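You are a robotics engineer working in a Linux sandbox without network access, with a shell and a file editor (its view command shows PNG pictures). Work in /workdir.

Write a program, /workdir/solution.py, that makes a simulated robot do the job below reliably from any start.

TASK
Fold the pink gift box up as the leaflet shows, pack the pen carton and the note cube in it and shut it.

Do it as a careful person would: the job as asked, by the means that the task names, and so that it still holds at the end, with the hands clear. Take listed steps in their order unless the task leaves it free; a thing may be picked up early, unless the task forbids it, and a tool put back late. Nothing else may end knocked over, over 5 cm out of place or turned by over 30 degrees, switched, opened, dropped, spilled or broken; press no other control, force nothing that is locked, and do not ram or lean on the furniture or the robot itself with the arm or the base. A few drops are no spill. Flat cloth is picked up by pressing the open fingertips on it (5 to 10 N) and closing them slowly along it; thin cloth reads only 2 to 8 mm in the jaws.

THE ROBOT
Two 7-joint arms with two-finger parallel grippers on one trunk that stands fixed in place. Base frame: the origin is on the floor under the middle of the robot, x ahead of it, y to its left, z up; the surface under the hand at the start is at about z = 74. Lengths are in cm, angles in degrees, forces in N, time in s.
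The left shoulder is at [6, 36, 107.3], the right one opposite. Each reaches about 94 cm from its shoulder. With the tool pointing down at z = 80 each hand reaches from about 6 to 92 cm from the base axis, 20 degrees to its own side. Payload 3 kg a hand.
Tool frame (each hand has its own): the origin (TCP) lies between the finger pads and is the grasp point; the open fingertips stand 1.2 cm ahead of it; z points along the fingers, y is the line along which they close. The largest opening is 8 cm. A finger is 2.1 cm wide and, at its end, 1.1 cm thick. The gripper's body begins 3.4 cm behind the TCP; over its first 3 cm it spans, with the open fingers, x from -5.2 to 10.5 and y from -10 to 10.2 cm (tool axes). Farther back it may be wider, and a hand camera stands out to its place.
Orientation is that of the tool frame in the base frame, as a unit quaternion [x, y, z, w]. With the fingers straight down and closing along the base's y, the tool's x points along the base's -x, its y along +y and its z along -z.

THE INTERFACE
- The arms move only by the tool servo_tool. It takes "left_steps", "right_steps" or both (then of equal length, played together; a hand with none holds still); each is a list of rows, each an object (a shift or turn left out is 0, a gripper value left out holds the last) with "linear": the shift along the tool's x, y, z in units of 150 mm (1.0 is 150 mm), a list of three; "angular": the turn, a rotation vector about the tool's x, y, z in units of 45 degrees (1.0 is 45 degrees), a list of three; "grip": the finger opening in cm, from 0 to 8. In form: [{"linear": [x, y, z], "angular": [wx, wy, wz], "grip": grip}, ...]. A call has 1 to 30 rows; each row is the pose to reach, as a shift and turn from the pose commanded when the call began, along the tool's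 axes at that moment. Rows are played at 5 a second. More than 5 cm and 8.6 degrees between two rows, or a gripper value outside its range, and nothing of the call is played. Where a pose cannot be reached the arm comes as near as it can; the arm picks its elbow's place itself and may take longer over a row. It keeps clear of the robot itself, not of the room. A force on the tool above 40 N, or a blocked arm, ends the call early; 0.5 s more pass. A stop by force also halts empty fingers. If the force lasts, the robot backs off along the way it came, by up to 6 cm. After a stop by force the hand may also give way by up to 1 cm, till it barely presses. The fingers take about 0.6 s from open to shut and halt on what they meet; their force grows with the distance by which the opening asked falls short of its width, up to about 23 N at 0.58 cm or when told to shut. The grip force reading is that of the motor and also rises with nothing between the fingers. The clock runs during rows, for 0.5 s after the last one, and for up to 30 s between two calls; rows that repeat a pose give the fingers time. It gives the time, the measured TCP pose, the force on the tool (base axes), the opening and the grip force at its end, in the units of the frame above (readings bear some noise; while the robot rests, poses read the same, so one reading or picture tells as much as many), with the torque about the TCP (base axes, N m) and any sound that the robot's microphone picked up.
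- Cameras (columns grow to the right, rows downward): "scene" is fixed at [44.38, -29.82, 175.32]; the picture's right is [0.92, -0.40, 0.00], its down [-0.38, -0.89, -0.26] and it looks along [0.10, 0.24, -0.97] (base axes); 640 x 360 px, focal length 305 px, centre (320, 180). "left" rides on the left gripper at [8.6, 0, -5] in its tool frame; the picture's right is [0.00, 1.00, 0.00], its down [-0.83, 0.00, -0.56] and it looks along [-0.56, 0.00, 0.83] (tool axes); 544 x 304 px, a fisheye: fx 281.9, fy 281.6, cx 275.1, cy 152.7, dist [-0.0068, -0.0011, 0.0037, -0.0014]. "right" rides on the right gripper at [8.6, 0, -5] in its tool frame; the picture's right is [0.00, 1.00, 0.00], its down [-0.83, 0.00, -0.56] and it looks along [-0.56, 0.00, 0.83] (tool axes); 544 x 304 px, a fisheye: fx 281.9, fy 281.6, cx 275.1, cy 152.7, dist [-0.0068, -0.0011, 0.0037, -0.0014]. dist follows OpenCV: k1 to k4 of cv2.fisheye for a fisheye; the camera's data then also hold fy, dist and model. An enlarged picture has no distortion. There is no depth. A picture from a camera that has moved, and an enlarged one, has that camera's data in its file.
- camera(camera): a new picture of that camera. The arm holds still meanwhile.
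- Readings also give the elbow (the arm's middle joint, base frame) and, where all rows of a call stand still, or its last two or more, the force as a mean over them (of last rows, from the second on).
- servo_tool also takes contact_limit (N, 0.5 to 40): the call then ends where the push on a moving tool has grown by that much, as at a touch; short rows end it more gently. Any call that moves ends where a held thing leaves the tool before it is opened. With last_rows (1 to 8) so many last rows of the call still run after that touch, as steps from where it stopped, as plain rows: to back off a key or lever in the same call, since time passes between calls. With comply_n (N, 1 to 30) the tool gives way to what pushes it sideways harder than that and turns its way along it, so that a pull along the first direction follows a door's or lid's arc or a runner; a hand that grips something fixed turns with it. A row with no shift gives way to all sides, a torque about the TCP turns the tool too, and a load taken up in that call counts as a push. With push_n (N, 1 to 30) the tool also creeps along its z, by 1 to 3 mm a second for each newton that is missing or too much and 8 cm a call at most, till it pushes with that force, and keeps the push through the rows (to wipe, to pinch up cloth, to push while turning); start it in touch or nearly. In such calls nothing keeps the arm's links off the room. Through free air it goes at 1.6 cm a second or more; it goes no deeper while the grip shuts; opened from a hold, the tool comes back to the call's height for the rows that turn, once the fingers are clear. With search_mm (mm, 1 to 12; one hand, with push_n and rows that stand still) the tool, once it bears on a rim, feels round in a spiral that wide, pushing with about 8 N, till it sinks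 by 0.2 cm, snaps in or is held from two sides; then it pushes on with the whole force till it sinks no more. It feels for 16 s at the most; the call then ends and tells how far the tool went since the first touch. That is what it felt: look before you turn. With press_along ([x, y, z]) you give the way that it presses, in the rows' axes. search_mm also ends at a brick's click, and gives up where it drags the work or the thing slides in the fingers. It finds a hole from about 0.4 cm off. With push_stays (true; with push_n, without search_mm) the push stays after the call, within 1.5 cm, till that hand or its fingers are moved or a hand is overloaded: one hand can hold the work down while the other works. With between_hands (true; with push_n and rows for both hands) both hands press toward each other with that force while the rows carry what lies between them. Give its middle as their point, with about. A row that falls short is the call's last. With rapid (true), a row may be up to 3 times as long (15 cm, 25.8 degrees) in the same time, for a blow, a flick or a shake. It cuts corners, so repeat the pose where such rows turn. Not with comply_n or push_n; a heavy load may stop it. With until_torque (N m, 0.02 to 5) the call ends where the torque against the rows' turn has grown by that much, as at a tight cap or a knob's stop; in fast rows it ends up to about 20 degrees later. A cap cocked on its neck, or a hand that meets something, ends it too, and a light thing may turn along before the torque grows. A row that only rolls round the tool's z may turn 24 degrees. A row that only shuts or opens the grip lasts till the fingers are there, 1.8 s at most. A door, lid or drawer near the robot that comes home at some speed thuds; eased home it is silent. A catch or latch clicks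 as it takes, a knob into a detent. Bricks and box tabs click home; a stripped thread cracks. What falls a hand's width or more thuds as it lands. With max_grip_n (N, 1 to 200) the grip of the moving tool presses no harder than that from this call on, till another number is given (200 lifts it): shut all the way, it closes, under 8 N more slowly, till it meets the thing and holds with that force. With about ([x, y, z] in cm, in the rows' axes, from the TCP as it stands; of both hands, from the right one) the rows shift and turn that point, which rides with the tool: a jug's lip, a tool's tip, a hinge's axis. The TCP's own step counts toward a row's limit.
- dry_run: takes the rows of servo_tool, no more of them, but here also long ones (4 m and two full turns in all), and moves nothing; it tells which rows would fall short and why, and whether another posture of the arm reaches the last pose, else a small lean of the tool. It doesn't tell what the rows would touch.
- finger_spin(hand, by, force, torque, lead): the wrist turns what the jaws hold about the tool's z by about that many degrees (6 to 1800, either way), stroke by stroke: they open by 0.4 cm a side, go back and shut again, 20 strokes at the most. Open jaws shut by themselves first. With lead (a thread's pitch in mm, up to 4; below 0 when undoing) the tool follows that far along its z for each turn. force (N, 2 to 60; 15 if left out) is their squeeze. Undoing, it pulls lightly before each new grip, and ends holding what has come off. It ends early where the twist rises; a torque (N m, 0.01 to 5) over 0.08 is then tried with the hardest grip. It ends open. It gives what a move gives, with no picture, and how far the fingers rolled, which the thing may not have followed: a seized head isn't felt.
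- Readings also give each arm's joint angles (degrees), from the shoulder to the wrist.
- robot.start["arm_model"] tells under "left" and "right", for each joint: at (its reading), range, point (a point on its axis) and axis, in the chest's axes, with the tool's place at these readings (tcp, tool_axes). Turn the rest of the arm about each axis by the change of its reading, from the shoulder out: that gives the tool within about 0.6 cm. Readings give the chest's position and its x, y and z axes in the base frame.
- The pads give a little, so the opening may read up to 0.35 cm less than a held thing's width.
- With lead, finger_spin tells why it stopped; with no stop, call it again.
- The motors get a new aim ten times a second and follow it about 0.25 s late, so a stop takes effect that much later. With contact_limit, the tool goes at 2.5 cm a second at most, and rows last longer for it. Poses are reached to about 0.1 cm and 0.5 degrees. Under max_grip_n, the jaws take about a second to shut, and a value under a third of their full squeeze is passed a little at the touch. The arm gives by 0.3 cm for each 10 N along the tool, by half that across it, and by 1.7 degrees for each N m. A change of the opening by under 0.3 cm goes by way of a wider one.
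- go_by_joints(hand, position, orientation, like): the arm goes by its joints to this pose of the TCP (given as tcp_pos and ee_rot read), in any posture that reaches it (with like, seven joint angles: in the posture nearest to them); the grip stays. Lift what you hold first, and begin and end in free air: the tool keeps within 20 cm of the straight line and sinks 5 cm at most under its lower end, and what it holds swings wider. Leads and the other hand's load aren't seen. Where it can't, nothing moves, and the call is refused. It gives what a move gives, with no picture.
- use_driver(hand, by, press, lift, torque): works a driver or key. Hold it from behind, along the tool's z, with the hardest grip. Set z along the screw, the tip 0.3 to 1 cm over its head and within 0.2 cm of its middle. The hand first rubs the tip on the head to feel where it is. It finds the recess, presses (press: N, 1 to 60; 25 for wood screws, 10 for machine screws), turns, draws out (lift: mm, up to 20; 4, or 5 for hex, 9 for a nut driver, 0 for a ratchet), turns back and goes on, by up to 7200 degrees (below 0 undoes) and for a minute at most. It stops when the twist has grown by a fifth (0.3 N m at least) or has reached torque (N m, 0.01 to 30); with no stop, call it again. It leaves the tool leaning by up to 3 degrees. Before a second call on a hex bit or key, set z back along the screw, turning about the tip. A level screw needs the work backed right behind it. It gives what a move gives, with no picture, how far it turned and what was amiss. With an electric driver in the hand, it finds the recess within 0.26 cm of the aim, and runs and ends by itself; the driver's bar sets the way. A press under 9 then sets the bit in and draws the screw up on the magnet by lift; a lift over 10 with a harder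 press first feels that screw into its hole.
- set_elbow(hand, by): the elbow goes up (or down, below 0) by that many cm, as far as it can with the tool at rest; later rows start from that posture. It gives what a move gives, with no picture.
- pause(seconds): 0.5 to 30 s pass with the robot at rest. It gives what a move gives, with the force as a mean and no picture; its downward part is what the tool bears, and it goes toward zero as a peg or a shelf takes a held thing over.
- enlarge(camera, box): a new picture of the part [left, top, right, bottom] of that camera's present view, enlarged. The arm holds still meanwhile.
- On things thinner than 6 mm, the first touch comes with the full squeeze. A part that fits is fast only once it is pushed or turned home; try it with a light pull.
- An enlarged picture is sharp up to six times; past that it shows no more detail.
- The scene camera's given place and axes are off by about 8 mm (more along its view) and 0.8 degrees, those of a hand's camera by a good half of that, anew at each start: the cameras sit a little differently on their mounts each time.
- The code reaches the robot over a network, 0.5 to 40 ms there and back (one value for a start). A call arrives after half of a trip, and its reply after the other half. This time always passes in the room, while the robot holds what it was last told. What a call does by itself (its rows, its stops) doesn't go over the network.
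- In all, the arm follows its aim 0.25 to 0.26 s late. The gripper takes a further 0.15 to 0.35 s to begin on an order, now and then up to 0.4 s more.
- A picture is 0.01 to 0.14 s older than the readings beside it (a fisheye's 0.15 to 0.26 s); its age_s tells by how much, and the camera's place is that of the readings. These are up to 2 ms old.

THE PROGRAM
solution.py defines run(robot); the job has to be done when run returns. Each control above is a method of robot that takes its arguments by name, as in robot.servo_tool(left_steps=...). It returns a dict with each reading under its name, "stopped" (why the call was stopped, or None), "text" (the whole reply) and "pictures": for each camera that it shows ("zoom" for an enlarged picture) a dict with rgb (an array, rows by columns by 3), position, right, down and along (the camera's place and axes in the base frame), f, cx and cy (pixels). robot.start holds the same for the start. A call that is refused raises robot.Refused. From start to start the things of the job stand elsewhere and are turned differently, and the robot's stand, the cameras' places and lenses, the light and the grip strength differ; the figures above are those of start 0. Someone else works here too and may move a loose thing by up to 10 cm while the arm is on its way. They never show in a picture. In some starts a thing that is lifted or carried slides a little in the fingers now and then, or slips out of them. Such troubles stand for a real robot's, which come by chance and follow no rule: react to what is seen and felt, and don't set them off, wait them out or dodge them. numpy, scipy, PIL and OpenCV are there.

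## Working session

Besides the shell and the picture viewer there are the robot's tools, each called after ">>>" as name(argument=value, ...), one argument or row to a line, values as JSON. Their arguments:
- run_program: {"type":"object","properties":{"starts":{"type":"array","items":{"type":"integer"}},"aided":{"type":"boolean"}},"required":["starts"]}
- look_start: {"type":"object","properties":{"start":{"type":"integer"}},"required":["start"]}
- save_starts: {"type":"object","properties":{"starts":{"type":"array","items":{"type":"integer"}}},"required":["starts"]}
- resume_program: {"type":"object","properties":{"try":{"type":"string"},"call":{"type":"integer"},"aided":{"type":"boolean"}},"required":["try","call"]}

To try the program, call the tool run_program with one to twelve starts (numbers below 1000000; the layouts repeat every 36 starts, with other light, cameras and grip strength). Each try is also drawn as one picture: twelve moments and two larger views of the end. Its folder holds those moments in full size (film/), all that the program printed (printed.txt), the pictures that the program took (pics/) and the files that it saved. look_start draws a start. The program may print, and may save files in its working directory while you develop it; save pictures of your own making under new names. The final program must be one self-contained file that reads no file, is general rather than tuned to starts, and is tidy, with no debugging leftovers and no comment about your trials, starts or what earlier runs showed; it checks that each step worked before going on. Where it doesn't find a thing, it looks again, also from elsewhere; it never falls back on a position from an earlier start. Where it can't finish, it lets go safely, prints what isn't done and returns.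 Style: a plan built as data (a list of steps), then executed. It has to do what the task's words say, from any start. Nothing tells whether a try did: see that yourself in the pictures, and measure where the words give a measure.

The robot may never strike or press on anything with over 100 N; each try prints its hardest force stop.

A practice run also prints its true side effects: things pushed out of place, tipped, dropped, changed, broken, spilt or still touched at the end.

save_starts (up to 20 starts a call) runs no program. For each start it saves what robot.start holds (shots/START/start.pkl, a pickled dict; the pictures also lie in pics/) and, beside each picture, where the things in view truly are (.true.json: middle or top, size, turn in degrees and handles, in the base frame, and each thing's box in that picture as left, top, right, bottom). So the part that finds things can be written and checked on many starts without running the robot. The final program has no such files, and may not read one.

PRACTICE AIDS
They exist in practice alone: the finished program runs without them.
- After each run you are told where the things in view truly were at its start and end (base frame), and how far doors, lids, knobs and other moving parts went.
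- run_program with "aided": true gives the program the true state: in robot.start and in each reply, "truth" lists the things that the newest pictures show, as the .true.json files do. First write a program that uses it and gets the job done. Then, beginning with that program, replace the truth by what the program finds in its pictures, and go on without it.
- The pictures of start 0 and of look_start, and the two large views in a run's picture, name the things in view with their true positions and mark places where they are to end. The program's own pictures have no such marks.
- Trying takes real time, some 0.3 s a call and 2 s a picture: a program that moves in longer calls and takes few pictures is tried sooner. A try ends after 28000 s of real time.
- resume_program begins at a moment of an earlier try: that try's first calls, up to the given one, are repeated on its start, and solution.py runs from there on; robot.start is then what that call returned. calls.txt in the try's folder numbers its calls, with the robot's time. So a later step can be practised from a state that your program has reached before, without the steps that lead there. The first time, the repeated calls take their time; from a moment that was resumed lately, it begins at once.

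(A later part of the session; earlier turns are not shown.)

```bash
cd /workdir; cat src/e_fold.py
```

```text
# ---------------------------------------------------------------- helpers for folding

def stand_by(job, *sides):
    """Bring hands that are clear of the box to their waiting places beside it."""
    job.arms.settle({side: [job.at(side * 27, -5, 24, FACING, 8)] for side in sides})
    for side in sides:
        job.arms.ease(side)


def measure(job, sides, doubts=(), otherwise=()):
    """Update the box's place, and the creases in doubt, from these hands' pictures. Tells whether it had stayed put.

    otherwise lists crease angles that the box may have in place of the expected ones.
    """
    before, views = job.box, [job.look(side) for side in sides]

    def best_fit(*places):
        fits = [fit_box(place, {**job.folds, **folds}, dict(doubts), views) for place in places for folds in ({}, *otherwise)]
        return max(fits, key=lambda fit: fit[2])

    fit = best_fit(before)
    if fit[2] < 0.55 and not job.anchor:
        fit = best_fit(before, search_box(before, job.folds, views + [job.look("scene")]))
    require(fit[2] > 0.3, "the box is not where and as it should be")
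    job.box, job.folds, _ = fit
    return job.box.same_as(before)


def press(job, side, u, v, turn, opening):
    """Pin the card to the table with both fingertips."""
    arms = job.arms
    touching = CARD + corner_drop(turn, opening)
    arms.stage(side, job.at(u, v, 4, turn, opening), job.at(u, v, touching + 1))
    for depth in (0.7, 0.9, 1.1):
        arms.move(side, job.at(u, v, touching - depth), STILL, speed=0.4)
        if arms.force(side)[2] > 12:
            return
    raise Failed("the fingertips found nothing to press on")


class Anchor:
    """A hand that holds the box by its front wall, with the fingertips this far from the middle and from the crease."""

    def __init__(self, job, side, u, lean, out=2.4):
        self.job, self.side, self.u, self.lean, self.out = job, side, u, lean, out
        self.frame = job.box

    def way(self, angle, tilt=0.0, lift=0.0, out=None, grip=None):
        """The hand on the wall at this angle, with the floor tilted up about its back crease."""
        (c, s), (wall_c, wall_s), out = cos_sin(tilt), cos_sin(tilt + angle), out or self.out
        return self.job.at(self.side * self.u, HALF_DEPTH * (1 - 2 * c) - out * wall_c,
                           CARD / 2 + lift + 2 * HALF_DEPTH * s + out * wall_s,
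                           along_wall(self.side, tilt + angle, self.lean), grip, self.frame)

    def take(self, angle):
        """Straddle the wall and grip it, after a last look with the other hand from close by."""
        arms = self.job.arms
        for _ in range(4):
            self.frame = self.job.box
            arms.stage(self.side, self.way(angle, out=7.8, grip=4))
            if not measure(self.job, [-self.side]):
                continue
            self.frame = self.job.box
            arms.move(self.side, self.way(angle), speed=1.5, contact_limit=15)
            arms.grip(self.side, 0)
            if self.holds():
                self.job.anchor = self
                return
            self.let_go(angle)
        raise Failed("the front wall cannot be gripped")

    def holds(self):
        return 0.12 < self.job.arms.gap(self.side) < 0.5

    def bend(self, start, end, lift=-0.3):
        self.job.arms.move(self.side, *(self.way(angle, lift=lift) for angle in sweep(start, end, 6)), STILL)

    def carry(self, angle, place):
        self.job.arms.move(self.side, self.way(angle, lift=0.1))
        self.job.box = self.frame = place
        self.job.arms.move(self.side, self.way(angle, lift=0.1), STILL, speed=1.2)

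    def let_go(self, angle, opening=4):
        self.job.arms.move(self.side, self.way(angle))
        self.job.arms.grip(self.side, opening)
        self.job.arms.move(self.side, self.way(angle, out=8), speed=2)
        self.job.anchor = None


# ---------------------------------------------------------------- front and back wall

PINNING_FLAP = along_wall(RIGHT, 90, 12)


def under_front_wall(job, angle, pitch):
    """Fingertips that push the front wall from outside while it stands at this angle.

    They draw back a little as the wall rises, so that its edge slides down them and cannot wedge.
    """
    (c, s), (pitch_c, pitch_s) = cos_sin(angle), cos_sin(pitch)
    along, outward, depth = np.array([-c, s]), np.array([-s, -c]), np.interp(angle, (0, 35, 50), (1.75, 1.15, 1.3))
    edge = (-HALF_DEPTH, CARD / 2) + WALL * along + CARD / 2 * outward
    tip = edge + depth * (np.array([pitch_c, -pitch_s]) if angle < pitch else -along) - 1.05 * np.array([pitch_s, pitch_c])
    return job.at(0, *tip, from_front(pitch))


def swing_front_wall_up(job, side, pitch):
    arms, below = job.arms, under_front_wall(job, 0, pitch)
    below = below._replace(tip=below.tip - (0, 0, 0.8))
    arms.stage(side, below._replace(tip=below.tip - 4 * below.turn.apply([0, 0, 1])), below, speed=2)
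    rising = [under_front_wall(job, angle, np.interp(angle, (0, 30, 100), (pitch, 45, 35))) for angle in sweep(0, 100, 5)]
    if arms.move(side, *rising[:9], speed=0.3, contact_limit=13):
        arms.move(side, *rising[9:], STILL, STILL, *rising[:9:-2], speed=2)
    arms.move(side, job.at(0, -13, 4, from_front(48)), speed=2)


def lift_front_wall(job):
    """Pin the floor and lift the overhanging front wall. Near the robot's body the lifting hand has to be steeper."""
    arms, side = job.arms, LEFT if job.box.y > 9 else RIGHT
    pitch = np.interp(job.box.x, (35.5, 37.3, 40.5), (62, 57, 45))
    pinning = upright(0, 1) * about("y", -20)
    arms.settle({-side: [job.at(-side * 26, 10, 14, upright(-side, 0), 6)],
                 side: [job.at(side * 9, 3, 14, upright(0, 1), 3), job.at(0, -7, 11), job.at(0, -14, 4, from_front(pitch))]})
    arms.move(-side, job.at(-side * 12, 10, 12, upright(0, 1)), job.at(0, 2, 6, pinning))
    with suppress(Blocked):
        press(job, -side, 0, 0.5, pinning, 6)
        if measure(job, [side]):
            swing_front_wall_up(job, side, pitch)
    arms.move(-side, arms.shifted(-side, (0, 0, 1.5)), job.at(-side * 12, 5, 10, upright(0, 1)),
              job.at(-side * 25, 6, 18, upright(-side, 0), 8))
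    arms.settle({side: [arms.shifted(side, (-1, 0, 6)), job.at(side * 3, -6, 14, upright(0, 1)), job.at(side * 10, 3, 16),
                        job.at(side * 20, 4, 18, upright(side, 0), 8)], -side: []})


def break_front_crease(job):
    for _ in range(3):
        lift_front_wall(job)
        job.folds["front"] = 48
        measure(job, SIDES, {"front": 10}, [{"front": 5}, {"front": 25}])
        if job.folds["front"] > 37:
            return
        slide_to_edge(job)
    raise Failed("the front wall does not come up")


def carry_blank_in(job):
    """Take the raised front wall and carry the blank onto the table."""
    arms, anchor = job.arms, Anchor(job, RIGHT, 7.5, 11)
    angle = max(job.folds["front"], np.interp(job.box.x, (36, 39), (58, 50)))
    arms.ease(RIGHT)
    arms.swing(RIGHT, job.at(2, 45, 19, along_wall(RIGHT, 52, anchor.lean), frame=ROOM), WRIST_OVER)
    arms.move(RIGHT, job.at(8, -9, 12, along_wall(RIGHT, angle, anchor.lean), 4))
    anchor.take(angle)
    anchor.bend(angle, 62, lift=0.1)
    anchor.carry(62, job.flat_place)
    job.folds["front"] = 62


def break_back_crease(job):
    """Pin the back wall and swing the floor up by the front wall, so that the lid no longer lies flat."""
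    arms, anchor = job.arms, job.anchor
    pinning = about("y", -16) * upright(0, 1) * about("y", -15)
    arms.move(LEFT, job.at(-14, 8, 11, upright(-1, 1), 0), job.at(-8, 9, 6, pinning))
    press(job, LEFT, -8, 9, pinning, 0)

    def swing(start, end):
        return [anchor.way(62 - 0.18 * tilt, tilt, lift=0.15) for tilt in sweep(start, end, 5)]

    with suppress(OutOfReach):
        arms.move(RIGHT, *swing(0, 60), *[STILL] * 3)
    arms.move(RIGHT, *swing(50, 25))
    arms.move(LEFT, arms.shifted(LEFT, (0, 0, 2)), speed=1)
    arms.move(LEFT, job.at(-10, 8, 16, upright(-1, 1), 8), job.at(-18, 0, 20, upright(-1, 0)))
    arms.stage(RIGHT, *swing(25, 0))
    job.folds["back"] = 21
    measure(job, [LEFT], {"back": 8})
    require(job.folds["back"] > 13, "the back wall has not come up")


def on_front_edge(job, angle, above=0.0):
    c, s = cos_sin(angle)
    return job.at(-7.5, -HALF_DEPTH - WALL * c - 0.45, WALL * s - 0.15 * c + above, upright(-1, 0), 0)


def set_front_wall(job):
    """Press the front wall far over and hold it, so that it springs back to about upright."""
    arms, anchor = job.arms, job.anchor
    anchor.bend(62, 120, lift=0.15)
    job.folds["front"] = 120
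    measure(job, [LEFT])
    arms.stage(LEFT, on_front_edge(job, 120, 5), on_front_edge(job, 120, 1))
    arms.move(LEFT, on_front_edge(job, 120), STILL, speed=0.4)
    anchor.let_go(120, opening=2.5)
    arms.move(RIGHT, job.at(18.5, 0, 10, PINNING_FLAP, 7), speed=2)
    arms.move(LEFT, *(on_front_edge(job, angle) for angle in sweep(120, 143, 4)), STILL)
    press(job, RIGHT, 18.5, 1, PINNING_FLAP, 7)
    arms.wait(14)
    arms.move(LEFT, *(on_front_edge(job, angle) for angle in sweep(143, 84, 6)), on_front_edge(job, 84, 5))
    job.folds["front"] = 82


def behind_flap(job, angle, gap=0.0):
    """Fingertips behind the far edge of the blank while back wall and lid stand at this angle."""
    c, s = cos_sin(angle)
    length = np.interp(angle, (80, 100), (21.85, 20.25))
    way = job.at(-3, HALF_DEPTH + length * c + 1.2 + gap, 20.25 * s + np.interp(angle, (45, 55), (-1.05, 0.15)), FACING, 0)
    return way._replace(turn=reaching(LEFT, way.tip) * way.turn)


def push_back_wall_over(job):
    """Push lid and back wall far over and hold them, while the other hand pins the blank."""
    arms, resting = job.arms, job.folds["back"] - 3
    start = behind_flap(job, resting, gap=1.2)
    arms.move(LEFT, job.at(-10, 10, max(18, start.tip[2] - TABLE + 6), upright(-1, -1)), start._replace(tip=start.tip + (0, 0, 9)))
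    arms.stage(LEFT, start)
    arms.move(LEFT, *(behind_flap(job, angle) for angle in (*sweep(resting, 130, 5), *sweep(133, 148, 3))))
    arms.wait(12)
    arms.move(LEFT, *(behind_flap(job, angle) for angle in sweep(145, 70, 5)), job.at(-3, 17, 25), job.at(-27, 14, 25))
    arms.move(RIGHT, arms.shifted(RIGHT, (0, 0, 3)), job.at(24, -4, 16, upright(1, 0)))
    stand_by(job, LEFT, RIGHT)


def set_back_wall(job):
    for _ in range(3):
        push_back_wall_over(job)
        job.folds.update(back=76, lid=0)
        measure(job, SIDES, {"front": 8, "back": 8, "lid": 5}, [{"back": angle} for angle in (20, 40, 58)])
        require(job.folds["front"] > 62, "the front wall does not stand")
        job.folds["front"] = 82
        if job.folds["back"] > 66:
            return
        job.arms.move(RIGHT, job.at(24, -3, 20, upright(1, 0), 7))
        job.arms.swing(RIGHT, job.at(20, 0, 16, PINNING_FLAP), ELBOW_OUT)
        press(job, RIGHT, 18.5, 1, PINNING_FLAP, 7)
    raise Failed("the back wall does not stand")


def hold_box(job, side, u, lean, out):
    """Take the front wall with this hand, stand it upright and bring the box square to its working place."""
    anchor = Anchor(job, side, u, lean, out)
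    angle = job.folds["front"]
    job.arms.move(side, job.at(side * 22, -8, 20, upright(side, 0), 4))
    job.arms.swing(side, job.at(side * u, -9, 13, along_wall(side, angle, lean)), ELBOW_OUT)
    anchor.take(angle)
    anchor.bend(angle, 88, lift=0.1)
    anchor.carry(88, job.work_place)
    anchor.bend(88, 88)
    job.folds["front"] = 88
    measure(job, [-side], {"back": 4})


def release_box(job):
    anchor, side = job.anchor, job.anchor.side
    anchor.let_go(88)
    job.arms.move(side, job.at(side * anchor.u, -13, 14, upright(side, 0)), job.at(side * 22, -12, 20))
    measure_afresh(job)


def measure_afresh(job):
    """With both hands back at their waiting places, see where the box now is."""
    stand_by(job, LEFT, RIGHT)
    measure(job, SIDES, {"back": 3, "lid": 8})


# ---------------------------------------------------------------- the sides

def at_ear(job, side, end, angle, wall, opening):
    """One finger outside an ear that stands at this angle. end is -1 for the front ear, 1 for the back ear."""
    (wall_c, wall_s), (c, s) = cos_sin(wall), cos_sin(angle)
    along, inward = np.array([0, end * wall_c, wall_s]), np.array([0, -end * wall_s, wall_c])
    out = np.array([side, 0, 0])
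    u, v, z = (side * 9.49, end * HALF_DEPTH, CARD / 2) + 1.7 * along + (3.7 * c + 0.15 * s) * out + (3.7 * s - 0.15 * c) * inward
    return job.at(u + side * 0.6, v - end * opening / 2, max(1.7, z - 0.7), from_side(side, 35), opening)


def fold_ears(job, side):
    """Turn the front ear and the back ear in, first one by one and then both together."""
    arms, back = job.arms, job.folds["back"]

    def outside(way, out, up=0.0):
        return way._replace(tip=job.box.point(job.box.local(way.tip) + (side * out, 0, up)))

    start = at_ear(job, side, -1, -25, 88, 3)
    arms.move(side, job.at(side * 27, -7, 18, from_side(side, 60), 3), outside(start, 6, 8))
    arms.stage(side, outside(start, 4))
    arms.move(side, start, *(at_ear(job, side, -1, angle, 88, 3) for angle in sweep(-20, 70, 10)), *[STILL] * 4)
    start = at_ear(job, side, 1, -25, back, 7)
    arms.move(side, job.at(side * 17, -1, 2), job.at(side * 17, 1, 2, grip=7), outside(start, 4), start, speed=3)
    arms.move(side, *(at_ear(job, side, 1, angle, back, np.interp(angle, (0, 50), (7, 2))) for angle in sweep(-20, 80, 10)),
              *[STILL] * 3)
    arms.move(side, job.at(side * 16.5, 1, 2), job.at(side * 16.5, 0.2, 2, grip=8), *[STILL] * 3, speed=3)
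    deepest = 8.7 if back < 82 else 9.6
    arms.move(side, *(job.at(side * u, 0.2, 1.8, grip=np.interp(u, (10.3, 13), (5.4, 8))) for u in sweep(14, deepest, 0.7)), STILL)
    arms.wait(4)
    arms.move(side, job.at(side * 16, 0, 2.5, grip=4.4), job.at(side * 25, -3.6, 4, from_side(side, 45), 0), speed=2)
    job.folds.update({("front ear", side): 60, ("back ear", side): 55})


def press_ears_home(job, side):
    """Bend both ears much further, for a side whose walls can no longer give way to the rising side wall."""
    arms, turn = job.arms, from_front(75) * about("z", 180)
    arms.move(side, job.at(side * 28, -3, 12, from_side(side, 70)), job.at(side * 26, -2, 12, turn))
    for v, z, deepest, leaving in ((-2.6, 2.4, 9.8, (15, 2.6)), (1.9, 3.0, 7.0, (7.4, 7))):
        arms.stage(side, job.at(side * 15, v, z))
        arms.move(side, job.at(side * 11, v, z), speed=2)
        with suppress(OutOfReach):
            arms.move(side, job.at(side * deepest, v, z), speed=0.4, contact_limit=7)
        arms.wait(4)
        arms.move(side, job.at(side * leaving[0], v, leaving[1]), speed=1)
    arms.move(side, job.at(side * 26, -2, 12), job.at(side * 28, -3, 12, from_side(side, 70)),
              job.at(side * 25, -3.6, 4, from_side(side, 45)))
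    job.folds.update({("front ear", side): 75, ("back ear", side): 75})


def under_side_wall(job, side, angle):
    """Fingertips that push the end of the side flap from outside while it stands at this angle."""
    (c, s), half = cos_sin(angle), np.sqrt(0.5)
    along = np.array([c, s])
    edge = (HALF_WIDTH, CARD / 2) + 11.6 * along + CARD / 2 * np.array([s, -c])
    u, z = edge - 1.5 * (np.array([half, half]) if angle < 45 else along) + 1.05 * np.array([half, -half])
    return job.at(side * u, -3.3, max(z, 1.1), from_side(side, 45))


def raise_side(job, side, wall):
    """Tip the box to get a finger under the side flap, set the box down and swing the flap up.

    wall is the angle at which the front wall is held meanwhile.
    """
    arms, anchor = job.arms, job.anchor
    anchor.bend(88, wall, lift=0)
    tipping = [anchor.way(wall - min(4, 85 - wall) * tilt / 20, tilt) for tilt in sweep(0, 20, 5)]
    arms.move(-side, *tipping)
    arms.stage(side, job.at(side * 24.5, -3.5, 4), job.at(side * 24, -3.5, 1.1), speed=2)
    arms.move(side, job.at(side * 21.1, -3.5, 1.1), speed=1)
    arms.move(-side, *tipping[::-1], anchor.way(wall, lift=-0.25), STILL)
    arms.move(side, *(under_side_wall(job, side, angle) for angle in sweep(16, 88, 4)), *[STILL] * 3,
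              *(under_side_wall(job, side, angle) for angle in sweep(80, 40, 10)), job.at(side * 24, -3, 9))
    job.folds["outer", side] = 37
    measure(job, [side], {("outer", side): 8}, [{("outer", side): angle} for angle in (0, 18)])
    require(job.folds["outer", side] > 25, "the side wall has not come up")


def over_side(job, side, pad, z, opening=4.6):
    """Jaws across the side wall, with the inner finger's pad at this distance from the middle."""
    return job.at(side * (pad + opening / 2), -1, z, FACING, opening)


def fold_inner_wall(job, side, wall):
    """Bring the side flap upright with the inner finger and bend its upper half over into the box."""
    arms = job.arms
    rising = [over_side(job, side, HALF_WIDTH + 1.25 + 11.5 * c, 11.5 * s - 1.15) for c, s in map(cos_sin, sweep(25, 85, 5))]
    arms.move(side, job.at(side * 28, -2, 12, from_side(side, 75), 4.6))
    arms.stage(side, job.at(side * 27, -1, 11, FACING))
    arms.move(side, *rising)
    job.anchor.bend(wall, 88)
    arms.move(side, *(over_side(job, side, *spot) for spot in ((10.85, 10.3), (9.3, 10), (7.9, 9.1), (7, 7.8), (6.7, 6.8))),
              speed=0.6)


def steady_lid(job, side):
    """Let go of the front wall and push lid and back wall upright, so that the back ear lies low."""
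    arms = job.arms
    job.anchor.let_go(88)
    turn = upright(side, 0) * about("y", -10)
    arms.move(side, job.at(side * 14, -8, 14, turn, 0), job.at(side * 14, -4, 26), job.at(side * 10, 18, 26))
    arms.stage(side, job.at(side * 6.5, 18, 18))
    arms.move(side, job.at(side * 6.5, 12, 19.5), job.at(side * 6.5, 6.6, 20), STILL, speed=1)


def lock_side(job, side):
    """Push the inner wall down and pinch the double wall low, till its tabs click into the floor."""
    arms = job.arms
    down = [over_side(job, side, *spot) for spot in ((6.4, 5.6), (6.3, 4.8), (6.3, 4), (6.4, 2.6))]
    require(arms.move(side, *down, speed=0.4, contact_limit=15), "the inner wall does not go down")
    arms.move(side, *(over_side(job, side, 10.5 - opening, 2.6, opening) for opening in (4, 3.5, 3, 3, 3)))
    clicks = arms.clicks
    for squeeze in (5, 3, 8, 4):
        arms.move(side, over_side(job, side, 7.4, 1.5, 3), speed=0.4)
        arms.move(side, *[job.at(side * 9.3, -1, 1.5, grip=0)] * 10, max_grip_n=FULL_GRIP)
        arms.move(side, *[Way(grip=0)] * 3, job.at(side * 9.4, -1, 0.95), STILL, speed=0.15, max_grip_n=squeeze)
        arms.move(side, *[Way(grip=3)] * 5, max_grip_n=FULL_GRIP)
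        if arms.clicks > clicks:
            break
    require(arms.clicks > clicks, "the tabs do not click home")
    arms.move(side, job.at(side * 9.4, -1, 8), job.at(side * 24, -5, 14), speed=2)
    stand_by(job, side)
    job.folds.update({(name, side): angle for name, angle in
                      (("front ear", 89), ("back ear", 89), ("outer", 90), ("rim", 80), ("inner", 100))})
    job.folds.update(front=87, back=87, lid=4)
    measure(job, [side], {"back": 3})


def leave_lid(job, side):
    job.arms.move(side, job.at(side * 6.5, 11, 20), job.at(side * 6.5, 11, 26), job.at(side * 27, 4, 26), speed=3)
```

```bash
cd /workdir; cat src/f_close.py src/z_plan.py; cat dev/tail.py; cat dev/carve2.py; cat dev/s.sh dev/l.sh
```

```text
# ---------------------------------------------------------------- wings and tuck flap

def fold_wing(job, side):
    """Sweep the lid's wing round with one finger and pinch it flat, so that it springs back to just past square."""
    arms, turn = job.arms, from_side(side, 35)

    def behind(u, v, z):
        return job.at(side * (u + 0.6), v + 3.85, z, turn, 5.5)

    arms.move(side, job.at(side * 25, 4, 16, from_side(side, 60), 5.5), job.at(side * 22, 10, 13, turn))
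    arms.stage(side, behind(18, 8.4, 11.5))
    arms.move(side, behind(12.3, 8.4, 11.5), speed=3)
    arms.move(side, *(behind(*spot) for spot in ((12.3, 4.6, 11.5), (11.8, 3.4, 11.5), (11, 2.4, 11.8), (9.9, 1.8, 12.4),
                                                 (8.6, 1.8, 13), (7.4, 2, 13), (6.3, 2.3, 13))), STILL, speed=0.6)
    arms.move(side, *(job.at(side * 6.9, 6.3, 13, grip=opening) for opening in (5, 4, 3, 2, 0, 0, 0, 0, 0, 0)))
    layers = arms.gap(side)
    arms.move(side, *[job.at(side * 6.9, 5, 13, grip=5)] * 3, job.at(side * 16, 5, 16), speed=2)
    arms.move(side, job.at(side * 25, 0, 20, from_side(side, 60)))
    require(0.36 < layers < 0.8, "the wing has not come round")
    job.folds["wing", side] = 95


def on_lid(ajar, along):
    """v and z of a point on the lid, this far from its crease, when the lid is this many degrees from shut."""
    c, s = cos_sin(ajar)
    return np.array([np.interp(ajar, (92, 110), (5.9, 6.45)) - along * c, 5.63 + along * s])


def lid_ajar(job):
    return 180 - job.folds["back"] - job.folds["lid"]


def on_flap(job, ajar, tilt, out=1.1, grip=None):
    """Jaws on the tuck flap, which leans to the front by tilt."""
    c, s = cos_sin(tilt)
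    return job.at(-4.5, *(on_lid(ajar, LID) + out * np.array([-s, c])), along_wall(LEFT, 90 - tilt, 7), grip)


def fold_flap(job):
    """Keep the tuck flap upright and lay the lid back under it. The lid stays leaning back, clear for packing."""
    arms = job.arms
    arms.move(LEFT, job.at(-25, 2, 28, upright(-1, 0), 5))
    arms.swing(LEFT, job.at(-22, 5, 28, upright(-1, 0)), ELBOW_OUT)
    arms.stage(LEFT, job.at(-8, 6.5, 28), on_flap(job, 93, 0, out=6.5))
    arms.move(LEFT, on_flap(job, 93, 0), speed=2)
    require(0.12 < arms.grip(LEFT, 0) < 0.5, "the tuck flap is not in the fingers")
    arms.move(LEFT, *(on_flap(job, ajar, np.interp(ajar, (116, 170), (0, 17))) for ajar in sweep(93, 170, 6)), *[STILL] * 5)
    arms.move(LEFT, *(on_flap(job, ajar, 16) for ajar in sweep(162, 128, 7)))
    arms.grip(LEFT, 4)
    arms.move(LEFT, on_flap(job, 128, 16, out=8), job.at(-24, 6, 24, upright(-1, 0), 8), speed=3)
    job.folds.update(back=84, lid=-31, flap=52)
    measure(job, [LEFT], {"lid": 8, "flap": 10})
    require(job.folds["flap"] > 35 and lid_ajar(job) > 118, "tuck flap and lid are not bent as they should be")


# ---------------------------------------------------------------- packing

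Berth = namedtuple("Berth", "v turn roll lean release opening")
BERTHS = {PEN: Berth(-2.25, upright(-1, 0), 90, 0, 3.9, 4.7), CUBE: Berth(2.85, FACING, 0, 12, 2.0, 6.5)}
OFF_MIDDLE = 1.0


def pen_in_fingers(job, lean):
    """The middle of the carried pen carton, from the hand's own picture; None if it is gone or hangs askew."""
    view, (tip, turn, _) = job.look(PEN.hand), job.arms.pose(PEN.hand)
    faces = [face * (1, 1, -1) + (0, 0, PEN.size[2] - GRASP_DEPTH) for face in block_faces(PEN.size)]

    def faces_of(values, eye=None):
        return [tip + (turn * about("y", lean + values[3])).apply(face + values[:3]) for face in faces]

    def overlap(values):
        covered = view.cover(faces_of(values)) > 0
        return (covered & view.colours["blue"]).sum() - (covered & (view.colours["wood"] | view.colours["pink"])).sum()

    guesses = [np.array([slid - OFF_MIDDLE, 0, 0, tilt]) for slid, tilt in product(sweep(-2.5, 2.5, 0.25), (0, -6, 6, 12))]
    values, share = fit_outline([view], faces_of, max(guesses, key=overlap), (0.5, 0.2, 0.3, 5), PEN.colour)
    well_held = holding(job, PEN) and share > 0.3 and abs(values[0] + OFF_MIDDLE) < 3 and abs(values[3]) < 15
    return np.vstack(faces_of(values)).mean(0) if well_held else None


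def lower_into_box(job, item, lean):
    """Carry the held item in from the front and let it down over its berth. Tells whether it is still well held.

    The pen carton has to lie in the very middle, to leave room for the lid's wings at both its ends.
    """
    arms, side, berth = job.arms, item.hand, BERTHS[item]
    u, v, _ = (0, berth.v, 0) + OFF_MIDDLE * berth.turn.apply([1, 0, 0])
    if not arms.move(side, job.at(side * 25, -8, 4.5, berth.turn * about("y", -lean)), job.at(side * 21, -8, 8), speed=3.5):
        return False
    measure(job, [-side])
    arms.stage(side, job.at(0, -8, 8), job.at(u, v, 8), speed=3.5)
    for height in (8, berth.release):
        arms.move(side, job.at(u, v, height), STILL, speed=0.8, contact_limit=6)
        if not holding(job, item):
            return False
        if item is PEN:
            middle = pen_in_fingers(job, lean)
            if middle is None:
                return False
            u -= job.box.local(middle)[0]
            arms.move(side, job.at(u, v, job.box.local(arms.aim[side].tip)[2]), STILL, speed=0.5, contact_limit=6)
    return True


def packed(job, item, view):
    """Does this picture from above show the item on its berth?"""
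    place, _ = fit_item(item, Place(*job.box.point((0, BERTHS[item].v, 0))[:2], job.box.yaw), [view], CARD)
    u, v, _ = job.box.local((place.x, place.y, 0))
    top = view.cover([place.point(block_faces(item.size)[1])]) > 0
    return view.colours[item.colour][top].mean() > 0.2 and abs(u) < 9 - item.size[0] / 2 and abs(v) < 6 - item.size[1] / 2


def pack(job, item):
    arms, side, berth = job.arms, item.hand, BERTHS[item]
    for _ in range(4):
        lean = pick_up(job, item, berth.roll, berth.lean, OFF_MIDDLE)
        arrived = lower_into_box(job, item, lean)
        arms.grip(side, berth.opening)
        arms.move(side, arms.shifted(side, (0, 0, 5)), speed=1.5)
        u, v, _ = job.box.local(arms.aim[side].tip)
        if not arrived:
            arms.move(side, job.at(u, min(v, -2), 24))
        arms.stage(side, job.at(0, -2.5 * (item is PEN), 14, berth.turn, 8))
        view = job.look(side)
        arms.move(side, job.at(0, -9, 16), job.at(side * 27, -9, 22))
        measure_afresh(job)
        if packed(job, item, view):
            return
        job.items[item] = find_item(job, item, job.look_with_both() + [job.look("scene")])
        u, v, _ = job.box.local((*job.items[item][:2], 0))
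        require(abs(u) > 12 or abs(v) > 8, f"the {item.name} has come to lie badly in the box")
    raise Failed(f"the {item.name} keeps slipping from the fingers")


# ---------------------------------------------------------------- shutting the lid

def behind_lid(job, ajar, gap=0.0):
    """Shut fingertips that push the lid from behind: on its far edge at first, then nearer its crease."""
    (c, s), (lean_c, lean_s) = cos_sin(ajar), cos_sin(15)
    face = on_lid(ajar, np.interp(ajar, (47, 55, 72, 80), (6, 7, 11, LID))) + (CARD / 2 + gap) * np.array([s, c])
    tip = face + 1.05 * np.clip((ajar - 15) / 4, -1, 1) * np.array([lean_c, -lean_s])
    tip -= np.interp(ajar, (67, 80), (0, 0.9)) * np.array([lean_s, lean_c])
    way = job.at(0, *tip, upright(0, 1) * about("y", -15), 0)
    return way._replace(turn=reaching(LEFT, job.box.point((0, tip[0] + 3.5, 0))) * way.turn)


def at_front(job, v, z):
    return job.at(0, v, z, from_front(35), 4)


def bring_lid_down(job):
    """With the right hand as a stop on the front wall, push the lid till it is two thirds shut."""
    arms, ajar = job.arms, max(lid_ajar(job) + 3, 55)
    start = behind_lid(job, ajar, gap=1.5)
    arms.together({LEFT: [job.at(-24, 8, 27, upright(-1, 1), 0), job.at(-12, 17, 27, upright(0, 1)),
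                          start._replace(tip=np.append(start.tip[:2], TABLE + 25))],
                   RIGHT: [job.at(22, -14, 18, upright(1, 0), 4), job.at(10, -16, 14, upright(0.3, 1)), at_front(job, -14, 7)]})
    arms.settle({LEFT: [start], RIGHT: [at_front(job, -8, 6.2)]}, speed=3)
    arms.move(RIGHT, at_front(job, -6.2, 5.7))
    arms.move(LEFT, *(behind_lid(job, angle) for angle in sweep(ajar, 35, 4)), STILL)
    arms.move(RIGHT, at_front(job, -7.5, 6.1), at_front(job, -12, 6.5), at_front(job, -12, 13), STILL, speed=2)
    job.folds.update(back=90, lid=54, flap=50)
    measure(job, [RIGHT], {"lid": 3, "flap": 5})


def tuck_flap_in(job):
    """Bend the flap under from the front and lower it behind the front wall.

    The fingertips keep sliding up the flap, which presses the lid against the other hand and so holds the box.
    """
    arms = job.arms
    bending = ((-8.6, 12.6), (-7.6, 11.2), (-6.6, 10.2), (-5.8, 9.6), (-5.2, 9.35), (-4.45, 9.35))
    arms.move(RIGHT, *(at_front(job, *spot) for spot in bending), STILL, speed=0.4, contact_limit=18)
    lid_angles, heights, depths = (17, 22.5, 28.5, 35), (6.7, 7.35, 8.3, 9.35), (-5.55, -5.2, -4.9, -4.45)
    ajar = sweep(35, 17, 1.2)
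    arms.together({LEFT: [behind_lid(job, angle) for angle in ajar],
                   RIGHT: [at_front(job, np.interp(angle, lid_angles, depths), np.interp(angle, lid_angles, heights))
                           for angle in ajar]}, contact_limit=22)
    arms.move(RIGHT, at_front(job, -9, 6.9), at_front(job, -9, 4), speed=1)


def press_lid_home(job):
    """Press the lid down and push the front wall upright. Tells whether the lid came to bear on the box."""
    arms = job.arms
    shut = WALL + CARD / 2 + corner_drop(arms.aim[LEFT].turn)
    arms.move(LEFT, job.at(0, -0.3, shut - 0.5), speed=0.25, contact_limit=16)
    home = arms.pose(LEFT).tip[2] - TABLE < shut + 0.3 and arms.force(LEFT)[2] > 4
    arms.move(RIGHT, at_front(job, -6.6, 4), STILL, STILL, speed=0.4, contact_limit=5)
    arms.together({LEFT: [arms.shifted(LEFT, (0, 0, 1)), job.at(0, 4, 22)],
                   RIGHT: [at_front(job, -9, 4.5), at_front(job, -15, 11)]}, speed=2)
    arms.move(RIGHT, job.at(12, -16, 16, upright(0.5, 1)), job.at(24, -12, 20, upright(1, 0)))
    return home


def lid_stands_open(job):
    """Seen from behind, a lid or flap that is not down hides the strip in front of the box."""
    job.arms.stage(LEFT, job.at(0, 7, 22, upright(0, 1), 8))
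    job.arms.wait(3)
    view = job.look(LEFT)
    strip = view.cover([job.box.point(dense([(u, v, WALL + CARD) for u, v in mirrored([(7, -7.2), (7, -8.2)])]))]) > 0
    job.arms.move(LEFT, job.at(-16, 4, 27, upright(-1, 1)))
    return view.colours["pink"][strip].mean() > 0.25


def shut_lid(job):
    for _ in range(4):
        bring_lid_down(job)
        tuck_flap_in(job)
        home = press_lid_home(job)
        stays_shut = not lid_stands_open(job)
        stand_by(job, LEFT, RIGHT)
        if home and stays_shut:
            return
        job.folds.update(back=90, lid=50, flap=55)
        measure(job, SIDES, {"lid": 8}, [{"lid": 85, "flap": 90}])
    raise Failed("the tuck flap does not go in")


# ---------------------------------------------------------------- the plan

PLAN = [
    ("look over the table", survey),
    ("set the pen carton aside", set_aside, PEN),
    ("set the note cube aside", set_aside, CUBE),
    ("slide the flat box to the table's edge", slide_to_edge),
    ("lift the front wall", break_front_crease),
    ("carry the box onto the table", carry_blank_in),
    ("bend the back crease", break_back_crease),
    ("stand the front wall up", set_front_wall),
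    ("stand the back wall up", set_back_wall),
    ("hold the box with the right hand", hold_box, RIGHT, 7, 12, 2.4),
    ("fold the left ears in", fold_ears, LEFT),
    ("raise the left side", raise_side, LEFT, 73),
    ("fold the left inner wall over", fold_inner_wall, LEFT, 73),
    ("hold the back wall upright", steady_lid, RIGHT),
    ("lock the left side", lock_side, LEFT),
    ("let go of the back wall", leave_lid, RIGHT),
    ("look at the box", measure_afresh),
    ("hold the box with the left hand", hold_box, LEFT, 7, 12, 2.4),
    ("fold the right ears in", fold_ears, RIGHT),
    ("press the right ears home", press_ears_home, RIGHT),
    ("raise the right side", raise_side, RIGHT, 85),
    ("fold the right inner wall over", fold_inner_wall, RIGHT, 85),
    ("lock the right side", lock_side, RIGHT),
    ("fold the right wing", fold_wing, RIGHT),
    ("let go of the box", release_box),
    ("hold the box with the right hand", hold_box, RIGHT, 1.6, 7, 3.2),
    ("fold the left wing", fold_wing, LEFT),
    ("fold the tuck flap", fold_flap),
    ("let go of the box", release_box),
    ("pack the pen carton", pack, PEN),
    ("pack the note cube", pack, CUBE),
    ("shut the lid", shut_lid),
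]


def let_go_safely(job):
    """Set down what is carried, open the jaws and draw both hands back."""
    arms = job.arms
    for side in SIDES:
        with suppress(Failed, job.robot.Refused):
            if arms.holds(side) and arms.gap(side) > 3:
                arms.move(side, arms.shifted(side, (0, 0, TABLE - arms.aim[side].tip[2])), speed=1, contact_limit=5)
            arms.grip(side, arms.gap(side) + 2)
        with suppress(Failed, job.robot.Refused):
            back = arms.aim[side].turn.apply([0, 0, -7])
            arms.move(side, arms.shifted(side, back), arms.shifted(side, back + (0, 0, 12)), speed=2)


def run(robot):
    job = Job(robot)
    for number, (title, step, *details) in enumerate(PLAN):
        try:
            step(job, *details)
            require(job.anchor is None or job.anchor.holds(), "the front wall has slipped from the fingers")
        except (Failed, robot.Refused) as trouble:
            let_go_safely(job)
            print(f"Could not {title}: {trouble}.")
            print("Not done:", "; ".join(entry[0] for entry in PLAN[number:]))
            return
    print("The box is folded, packed and shut.")

# ======== DEV TAIL
import pickle,traceback,time as _t
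np.set_printoptions(precision=2,suppress=True,linewidth=220,formatter={'float_kind':lambda x:'%g'%(round(x,2)+0)})
def log(*a): print(*a,file=open('log.txt','a'))
class Spy:
    def __init__(s,r,n0=0): s.r=r; s.start=r.start; s.Refused=r.Refused; s.n=n0; s.T={}; s.seen=[]; s.job=None; s.note(r.start); s.verbose=True; s.t=0
    def note(s,r):
        t=r.get('truth')
        if t:
            if isinstance(t,dict): t=t.get('things',[])
            s.seen=[]
            for x in t:
                n=x['name'].replace('pink gift box ','').replace('pink gift box','box'); s.T[n]=x; s.seen.append(n)
    def __getattr__(s,name):
        f=getattr(s.r,name)
        def call(**k):
            try: r=f(**k)
            except s.Refused as e: log('! REFUSED',name,str(e)[:150]); raise
            s.n+=1; s.note(r); s.t=r.get('time_s',s.t)
            if name in('servo_tool','go_by_joints','set_elbow'):
                msg=[l[:150] for l in r['text'].split('\n') if not l.startswith(('time_s','left_','right_','chest','left joints','right joints','stops so far'))]
                msg=['TOUCH' if 'as much as was asked' in m else m for m in msg]
                B=s.job.box or ROOM; o=[]
                for h in ('left','right'):
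                    if h+'_steps' in k or k.get('hand')==h:
                        R=Rotation.from_quat(r[h+'_ee_rot']); F=about('z',-B.yaw).apply(r[h+'_contact_force'])
                        q=B.local(np.array(r[h+'_tcp_pos'])+R.apply(TIP)); o.append(f"{h[0]}({q[0]:.1f},{q[1]:.1f},{q[2]:.{2 if abs(q[2])<.7 else 1}f})"+(f" F{F.round()}" if np.linalg.norm(F)>2.5 else '')+f" g{r[h+'_finger_gap']}"+(f" J{np.round(r[h+'_joint angles']).astype(int)}" if msg and msg!=['TOUCH'] else ''))
                    elif np.linalg.norm(r[h+'_contact_force'])>4: o.append(f"[{h[0]}F{about('z',-B.yaw).apply(r[h+'_contact_force']).round()}]")
                print(s.n,*[f"{h[0]} {np.round(r[h+'_joint angles']).astype(int).tolist()} {r[h+'_gripper_force']}" for h in ('left','right')],name,file=open('jlog.txt','a'))
                log('!' if msg and msg!=['TOUCH'] else ' ',f'#{s.n}',*o,*msg,s.angles())
            return r
        return call
    def angles(s,full=False):
        A={''.join(w[0] for w in n.split()):round(s.T[n]['now']) for n in sorted(s.seen) if 'now' in s.T[n]}
        old=s.__dict__.setdefault('old',{}); d={k:v for k,v in A.items() if abs(v-old.get(k,0))>(-1 if full and v else 1)}; old.update(d)
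        b=s.T.get('box'); bb=b and (b['centre'][0],b['centre'][1],b['yaw'],b['tilt']); out=''
        if bb and (full or np.abs(np.subtract(bb,s.__dict__.get('ob',(0,0,0,0)))).max()>.25): s.ob=bb; out='box%s '%(bb,)
        return out+' '.join(f'{k}={v}' for k,v in d.items())
def _wrap(name,show):
    f=globals()[name]
    def g(*a,**k):
        r=f(*a,**k); log('   ',name,show(a,r)); return r
    globals()[name]=g
def _err(p,n,per=360):
    t=SPY.T.get(n)
    return np.array(p).round(1) if not t else f"{np.array(p).round(1)} err {np.array([p.x-t['centre'][0],p.y-t['centre'][1],wrapped(p.yaw-t['yaw'],per)]).round(1)}"
_wrap('fit_box',lambda a,r:f"{_err(r[0],'box')} share {r[2]:.2f} { {k:round(r[1][k]) for k in a[2]} }")
_wrap('calibrate',lambda a,r:f"{_err(r[0],'box')} share {r[1]:.2f} {a[2][LEFT]} {a[2][RIGHT]}")
_wrap('fit_item',lambda a,r:f"{_err(r[0],a[0].name,a[0].period)} share {r[1]:.2f}")
_wrap('search_item',lambda a,r:f"{a[0].name} {_err(r[1],a[0].name,a[0].period)} score {r[0]:.2f}")
_wrap('packed',lambda a,r:r)
_wrap('lid_stands_open',lambda a,r:r)
_wrap('press_lid_home',lambda a,r:r)
_wrap('pen_in_fingers',lambda a,r:r if r is None else a[0].box.local(r))
_wrap('search_box',lambda a,r:_err(r,'box'))
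def dev(robot,first=0,last=None,state=None,n0=0,plan=None,peek=True):
    global SPY
    SPY=Spy(robot,n0); job=SPY.job=Job(SPY)
    if state:
        import base64,zlib
        S=pickle.loads(zlib.decompress(base64.b64decode(state)))
        for k in ('box','edge_place','flat_place','work_place'): S[k]=Place(*S[k])
        S['items']={it:Place(*S['items'][it.name]) for it in ITEMS}
        job.arms.aim={s:Way(p,Rotation.from_quat(q)) for s,(p,q) in S.pop('aim').items()}
        A=S.pop('anchor'); job.__dict__.update(S)
        if A:
            job.anchor=Anchor(job,*A[:4])
            if len(A)>4: job.anchor.frame=Place(*A[4])
    for number,(title,step,*d) in list(enumerate(plan or PLAN))[first:last]:
        if job.table is not None:
            S={k:v for k,v in job.__dict__.items() if k not in('robot','arms')}
            for k in ('box','edge_place','flat_place','work_place'): S[k]=tuple(S[k])
            S['items']={it.name:tuple(p) for it,p in job.items.items()}; S['aim']={s:(w.tip,w.turn.as_quat()) for s,w in job.arms.aim.items()}
            S['anchor']=job.anchor and (job.anchor.side,job.anchor.u,job.anchor.lean,job.anchor.out,tuple(job.anchor.frame))
            pickle.dump(S,open(f'state_{number}_{SPY.n}.pkl','wb'))
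        n=SPY.n
        if peek and number>4: SPY.camera(camera='scene')
        log(f'== {number} {title} after call {n} t={SPY.t}',SPY.angles(True))
        try: step(job,*d)
        except Exception as e:
            log('FAILED',number,title,repr(e),traceback.format_exc()[-700:] if not isinstance(e,Failed) else ''); print('FAILED',title,e); break
        if step is survey: log('   places',np.array([job.edge_place,job.flat_place,job.work_place])[:,:2].round(1).tolist())
    else:
        if peek: SPY.camera(camera='scene')
        log('== END',SPY.n,SPY.t,SPY.angles(True))
    return job
exec(open('/workdir/dev/carve.py').read().split("if __name__")[0])
for d in sys.argv[1:]:
    S,V=load(d); V=V[:10]
    for v in V: v.colours['open']=ndimage.binary_erosion(v.colours['wood']|v.colours['pink'],iterations=3)
    clear=np.max([from_above(v,'open',5.5) for v in V],0)>.5
    front=S['front']; rows=np.flatnonzero((MAP_X>front+8)&(MAP_X<front+32)); column=np.searchsorted(MAP_Y,Place(*S['box']).point((0,4,0))[1]); T=S['table']
    f=lambda M,q:np.percentile([first_gap(M[r,column::-1],MAP_Y[column::-1]) for r in rows],q)
    left=np.median([first_gap(T[r,column:],MAP_Y[column:]) for r in rows])
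    print(d[5:],'front %.0f left %.1f old %.1f new %.1f %.1f  left-new %.1f cube'%(front,left,f(T,70),f(T&clear,50),f(T&clear,65),left-f(T&clear,50)),np.round(S['items']['note cube']))
#!/bin/bash
# s.sh N: short summary of the last N tries: warnings, bad fits, state at some steps, failure context
cd /workdir; for d in $(ls -d runs/* | tail -${1:-1}); do echo "$d"; python3 - $d <<'P'
import sys,re
L=open(sys.argv[1]+'/log.txt').read().split('\n'); step=''
fail=[i for i,l in enumerate(L) if l.startswith('FAILED')]
lo=max([i for i,l in enumerate(L) if l.startswith('== ')]) if fail else 10**9
for i,l in enumerate(L):
    if i>=lo: print(l[:330 if l[:1] in '!F' else 170]); continue
    if l.startswith('== '):
        step=l.split()[1]
        if step in('0','4','END'): print(l[:200])
        if step=='29': print('  ',re.findall(r'(?:llw|rlw|tf|\bl)=-?\d+',l))
    elif 'places' in l: print(l)
    elif l.startswith('!') and 'click' not in l: print(step,l[:300])
    elif 'err' in l and 'search' not in l:
        e=[float(x) for x in re.search(r'err \[([^\]]*)',l).group(1).split()]; sh=float(re.search(r'share ([\d.]+)',l).group(1))
        if (max(abs(e[0]),abs(e[1]))>.45 or abs(e[2])>1.6 or sh<.5) and step not in('31',) and "'outer'" not in l: print(step,l[:130])
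    elif l.startswith('  #'):
        F=[abs(float(x)) for m in re.findall(r'F\[([^\]]*)',l) for x in m.split()]
        if F and max(F)>27: print(step,l[:170])
    elif 'packed False' in l or 'pen_in_fingers None' in l: print(step,l)
P
done
#!/bin/bash
# l.sh N [v]: logs of the last N tries (v = every call)
cd /workdir; for d in $(ls -d runs/* | tail -${1:-1}); do echo $d; if [ "$2" = v ]; then cut -c1-${3:-170} $d/log.txt; else grep -v -E '^  #|search_item' $d/log.txt | cut -c1-${3:-190}; fi; done
```

```bash
cd /workdir; ls -d runs/* | tail -6; d=$(ls -d runs/088*47*); sed -n '/== 5/,$p' $d/log.txt | cut -c1-220; cat dev/carve.py | head -30; python3 dev/carve2.py $(ls -d runs/087* runs/088*)
```

```text
runs/086_start47
runs/087_start47
runs/088_start47
runs/088_start49
runs/088_start56
runs/088_start71
== 5 carry the box onto the table after call 73 t=117.5 box(48.1, -1.4, -90.0, 0) 
  #74 r(0.6,-3.0,19.0) g7.94 
  #75 r(8.0,-9.1,12.1) g3.95 
  #76 r(7.5,-11.0,6.2) g3.95 
    fit_box [48.1 -1.2 -90] err [0 0.2 0] share 0.75 {}
  #78 r(7.6,-7.5,2.0) g3.95 
  #79 r(7.6,-7.5,2.1) g0.28 fw=50
  #80 r(7.5,-7.1,2.4) g0.28 fw=62
  #81 r(7.5,-7.1,2.5) g0.28 
  #82 r(7.6,-7.1,2.4) F[1 1 7] g0.28 box(47.1, -0.2, -90.0, 0) 
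== 6 bend the back crease after call 82 t=132.9 box(47.1, -0.2, -90.0, 0) fw=61
  #83 l(-7.9,9.0,5.9) g0.01 [rF[0 0 7]] 
  #84 l(-7.9,8.9,1.8) g0.01 [rF[0 0 4]] 
  #85 l(-7.9,9.0,0.62) F[1 -4 12] g0.01 [rF[-1 1 5]] 
  #86 l(-7.9,9.0,0.60) F[0 -4 15] g0.01 [rF[0 0 6]] 
  #87 [lF[0 -2 17]] r(7.5,0.8,12.8) F[-2 -2 -1] g0.28 box(49.9, -0.1, -89.0, 57) bw=54 fw=55 l=3
  #88 [lF[1 -1 15]] r(7.4,-5.0,7.8) F[-2 4 -1] g0.28 box(47.7, -0.1, -90.0, 25) bw=24 fw=57 l=1
  #89 l(-8.2,9.1,1.9) g0.01 box(47.6, -0.2, -90.0, 24) 
  #90 l(-18.0,0.1,19.9) g8.0 
! #91 r(7.7,-7.1,2.5) g0.28 J[   4   25   29  142 -136   21   69] stopped in row 8 (right hand): the force on the tool passed its limit at 40 N (the readings are from after the stop); the commanded pose is now the me box
FAILED 6 bend the back crease Blocked('the hand was blocked') 
import sys,glob,pickle,json
for f in sorted(glob.glob('/workdir/src/*.py')): exec(open(f).read())
from PIL import Image
def load(d):
    S=pickle.load(open(glob.glob(d+'/state_1_*.pkl')[0],'rb')); V=[]
    for p in sorted(glob.glob(d+'/pics/*.png'))[:10]:
        j=json.load(open(p[:-4]+'.json')); j['rgb']=np.array(Image.open(p).convert('RGB')); n=p.split('_')[-1][:-4]
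        V.append(View(j,S['mounts'][{'left':LEFT,'right':RIGHT}.get(n,n)]))
    return S,V
if __name__=='__main__':
  ims=[]
  for d in sys.argv[1:]:
    S,V=load(d)
    for v in V: v.colours['open']=ndimage.binary_erosion(v.colours['wood']|v.colours['pink'],iterations=4)
    clear=np.max([from_above(v,'open',5.5) for v in V],0)>.5
    im=np.zeros((*MAP.shape[:2],3),np.uint8); im[S['table']]=(150,110,60); im[S['furniture']]=(60,60,200); im[~clear&S['table']]=(255,0,0)
    im[:,::20]//=2
    ims.append(im[::-1,::-1][40:170])
  ims+=[ims[0]*0]*(-len(ims)%4)
  Image.fromarray(np.vstack([np.hstack(ims[i:i+4]) for i in range(0,len(ims),4)])).save('/workdir/dev/v.png')Traceback (most recent call last):
  File "/workdir/dev/carve2.py", line 3, in <module>
    S,V=load(d); V=V[:10]
        ~~~~^^^
  File "<string>", line 5, in load
IndexError: list index out of range
```

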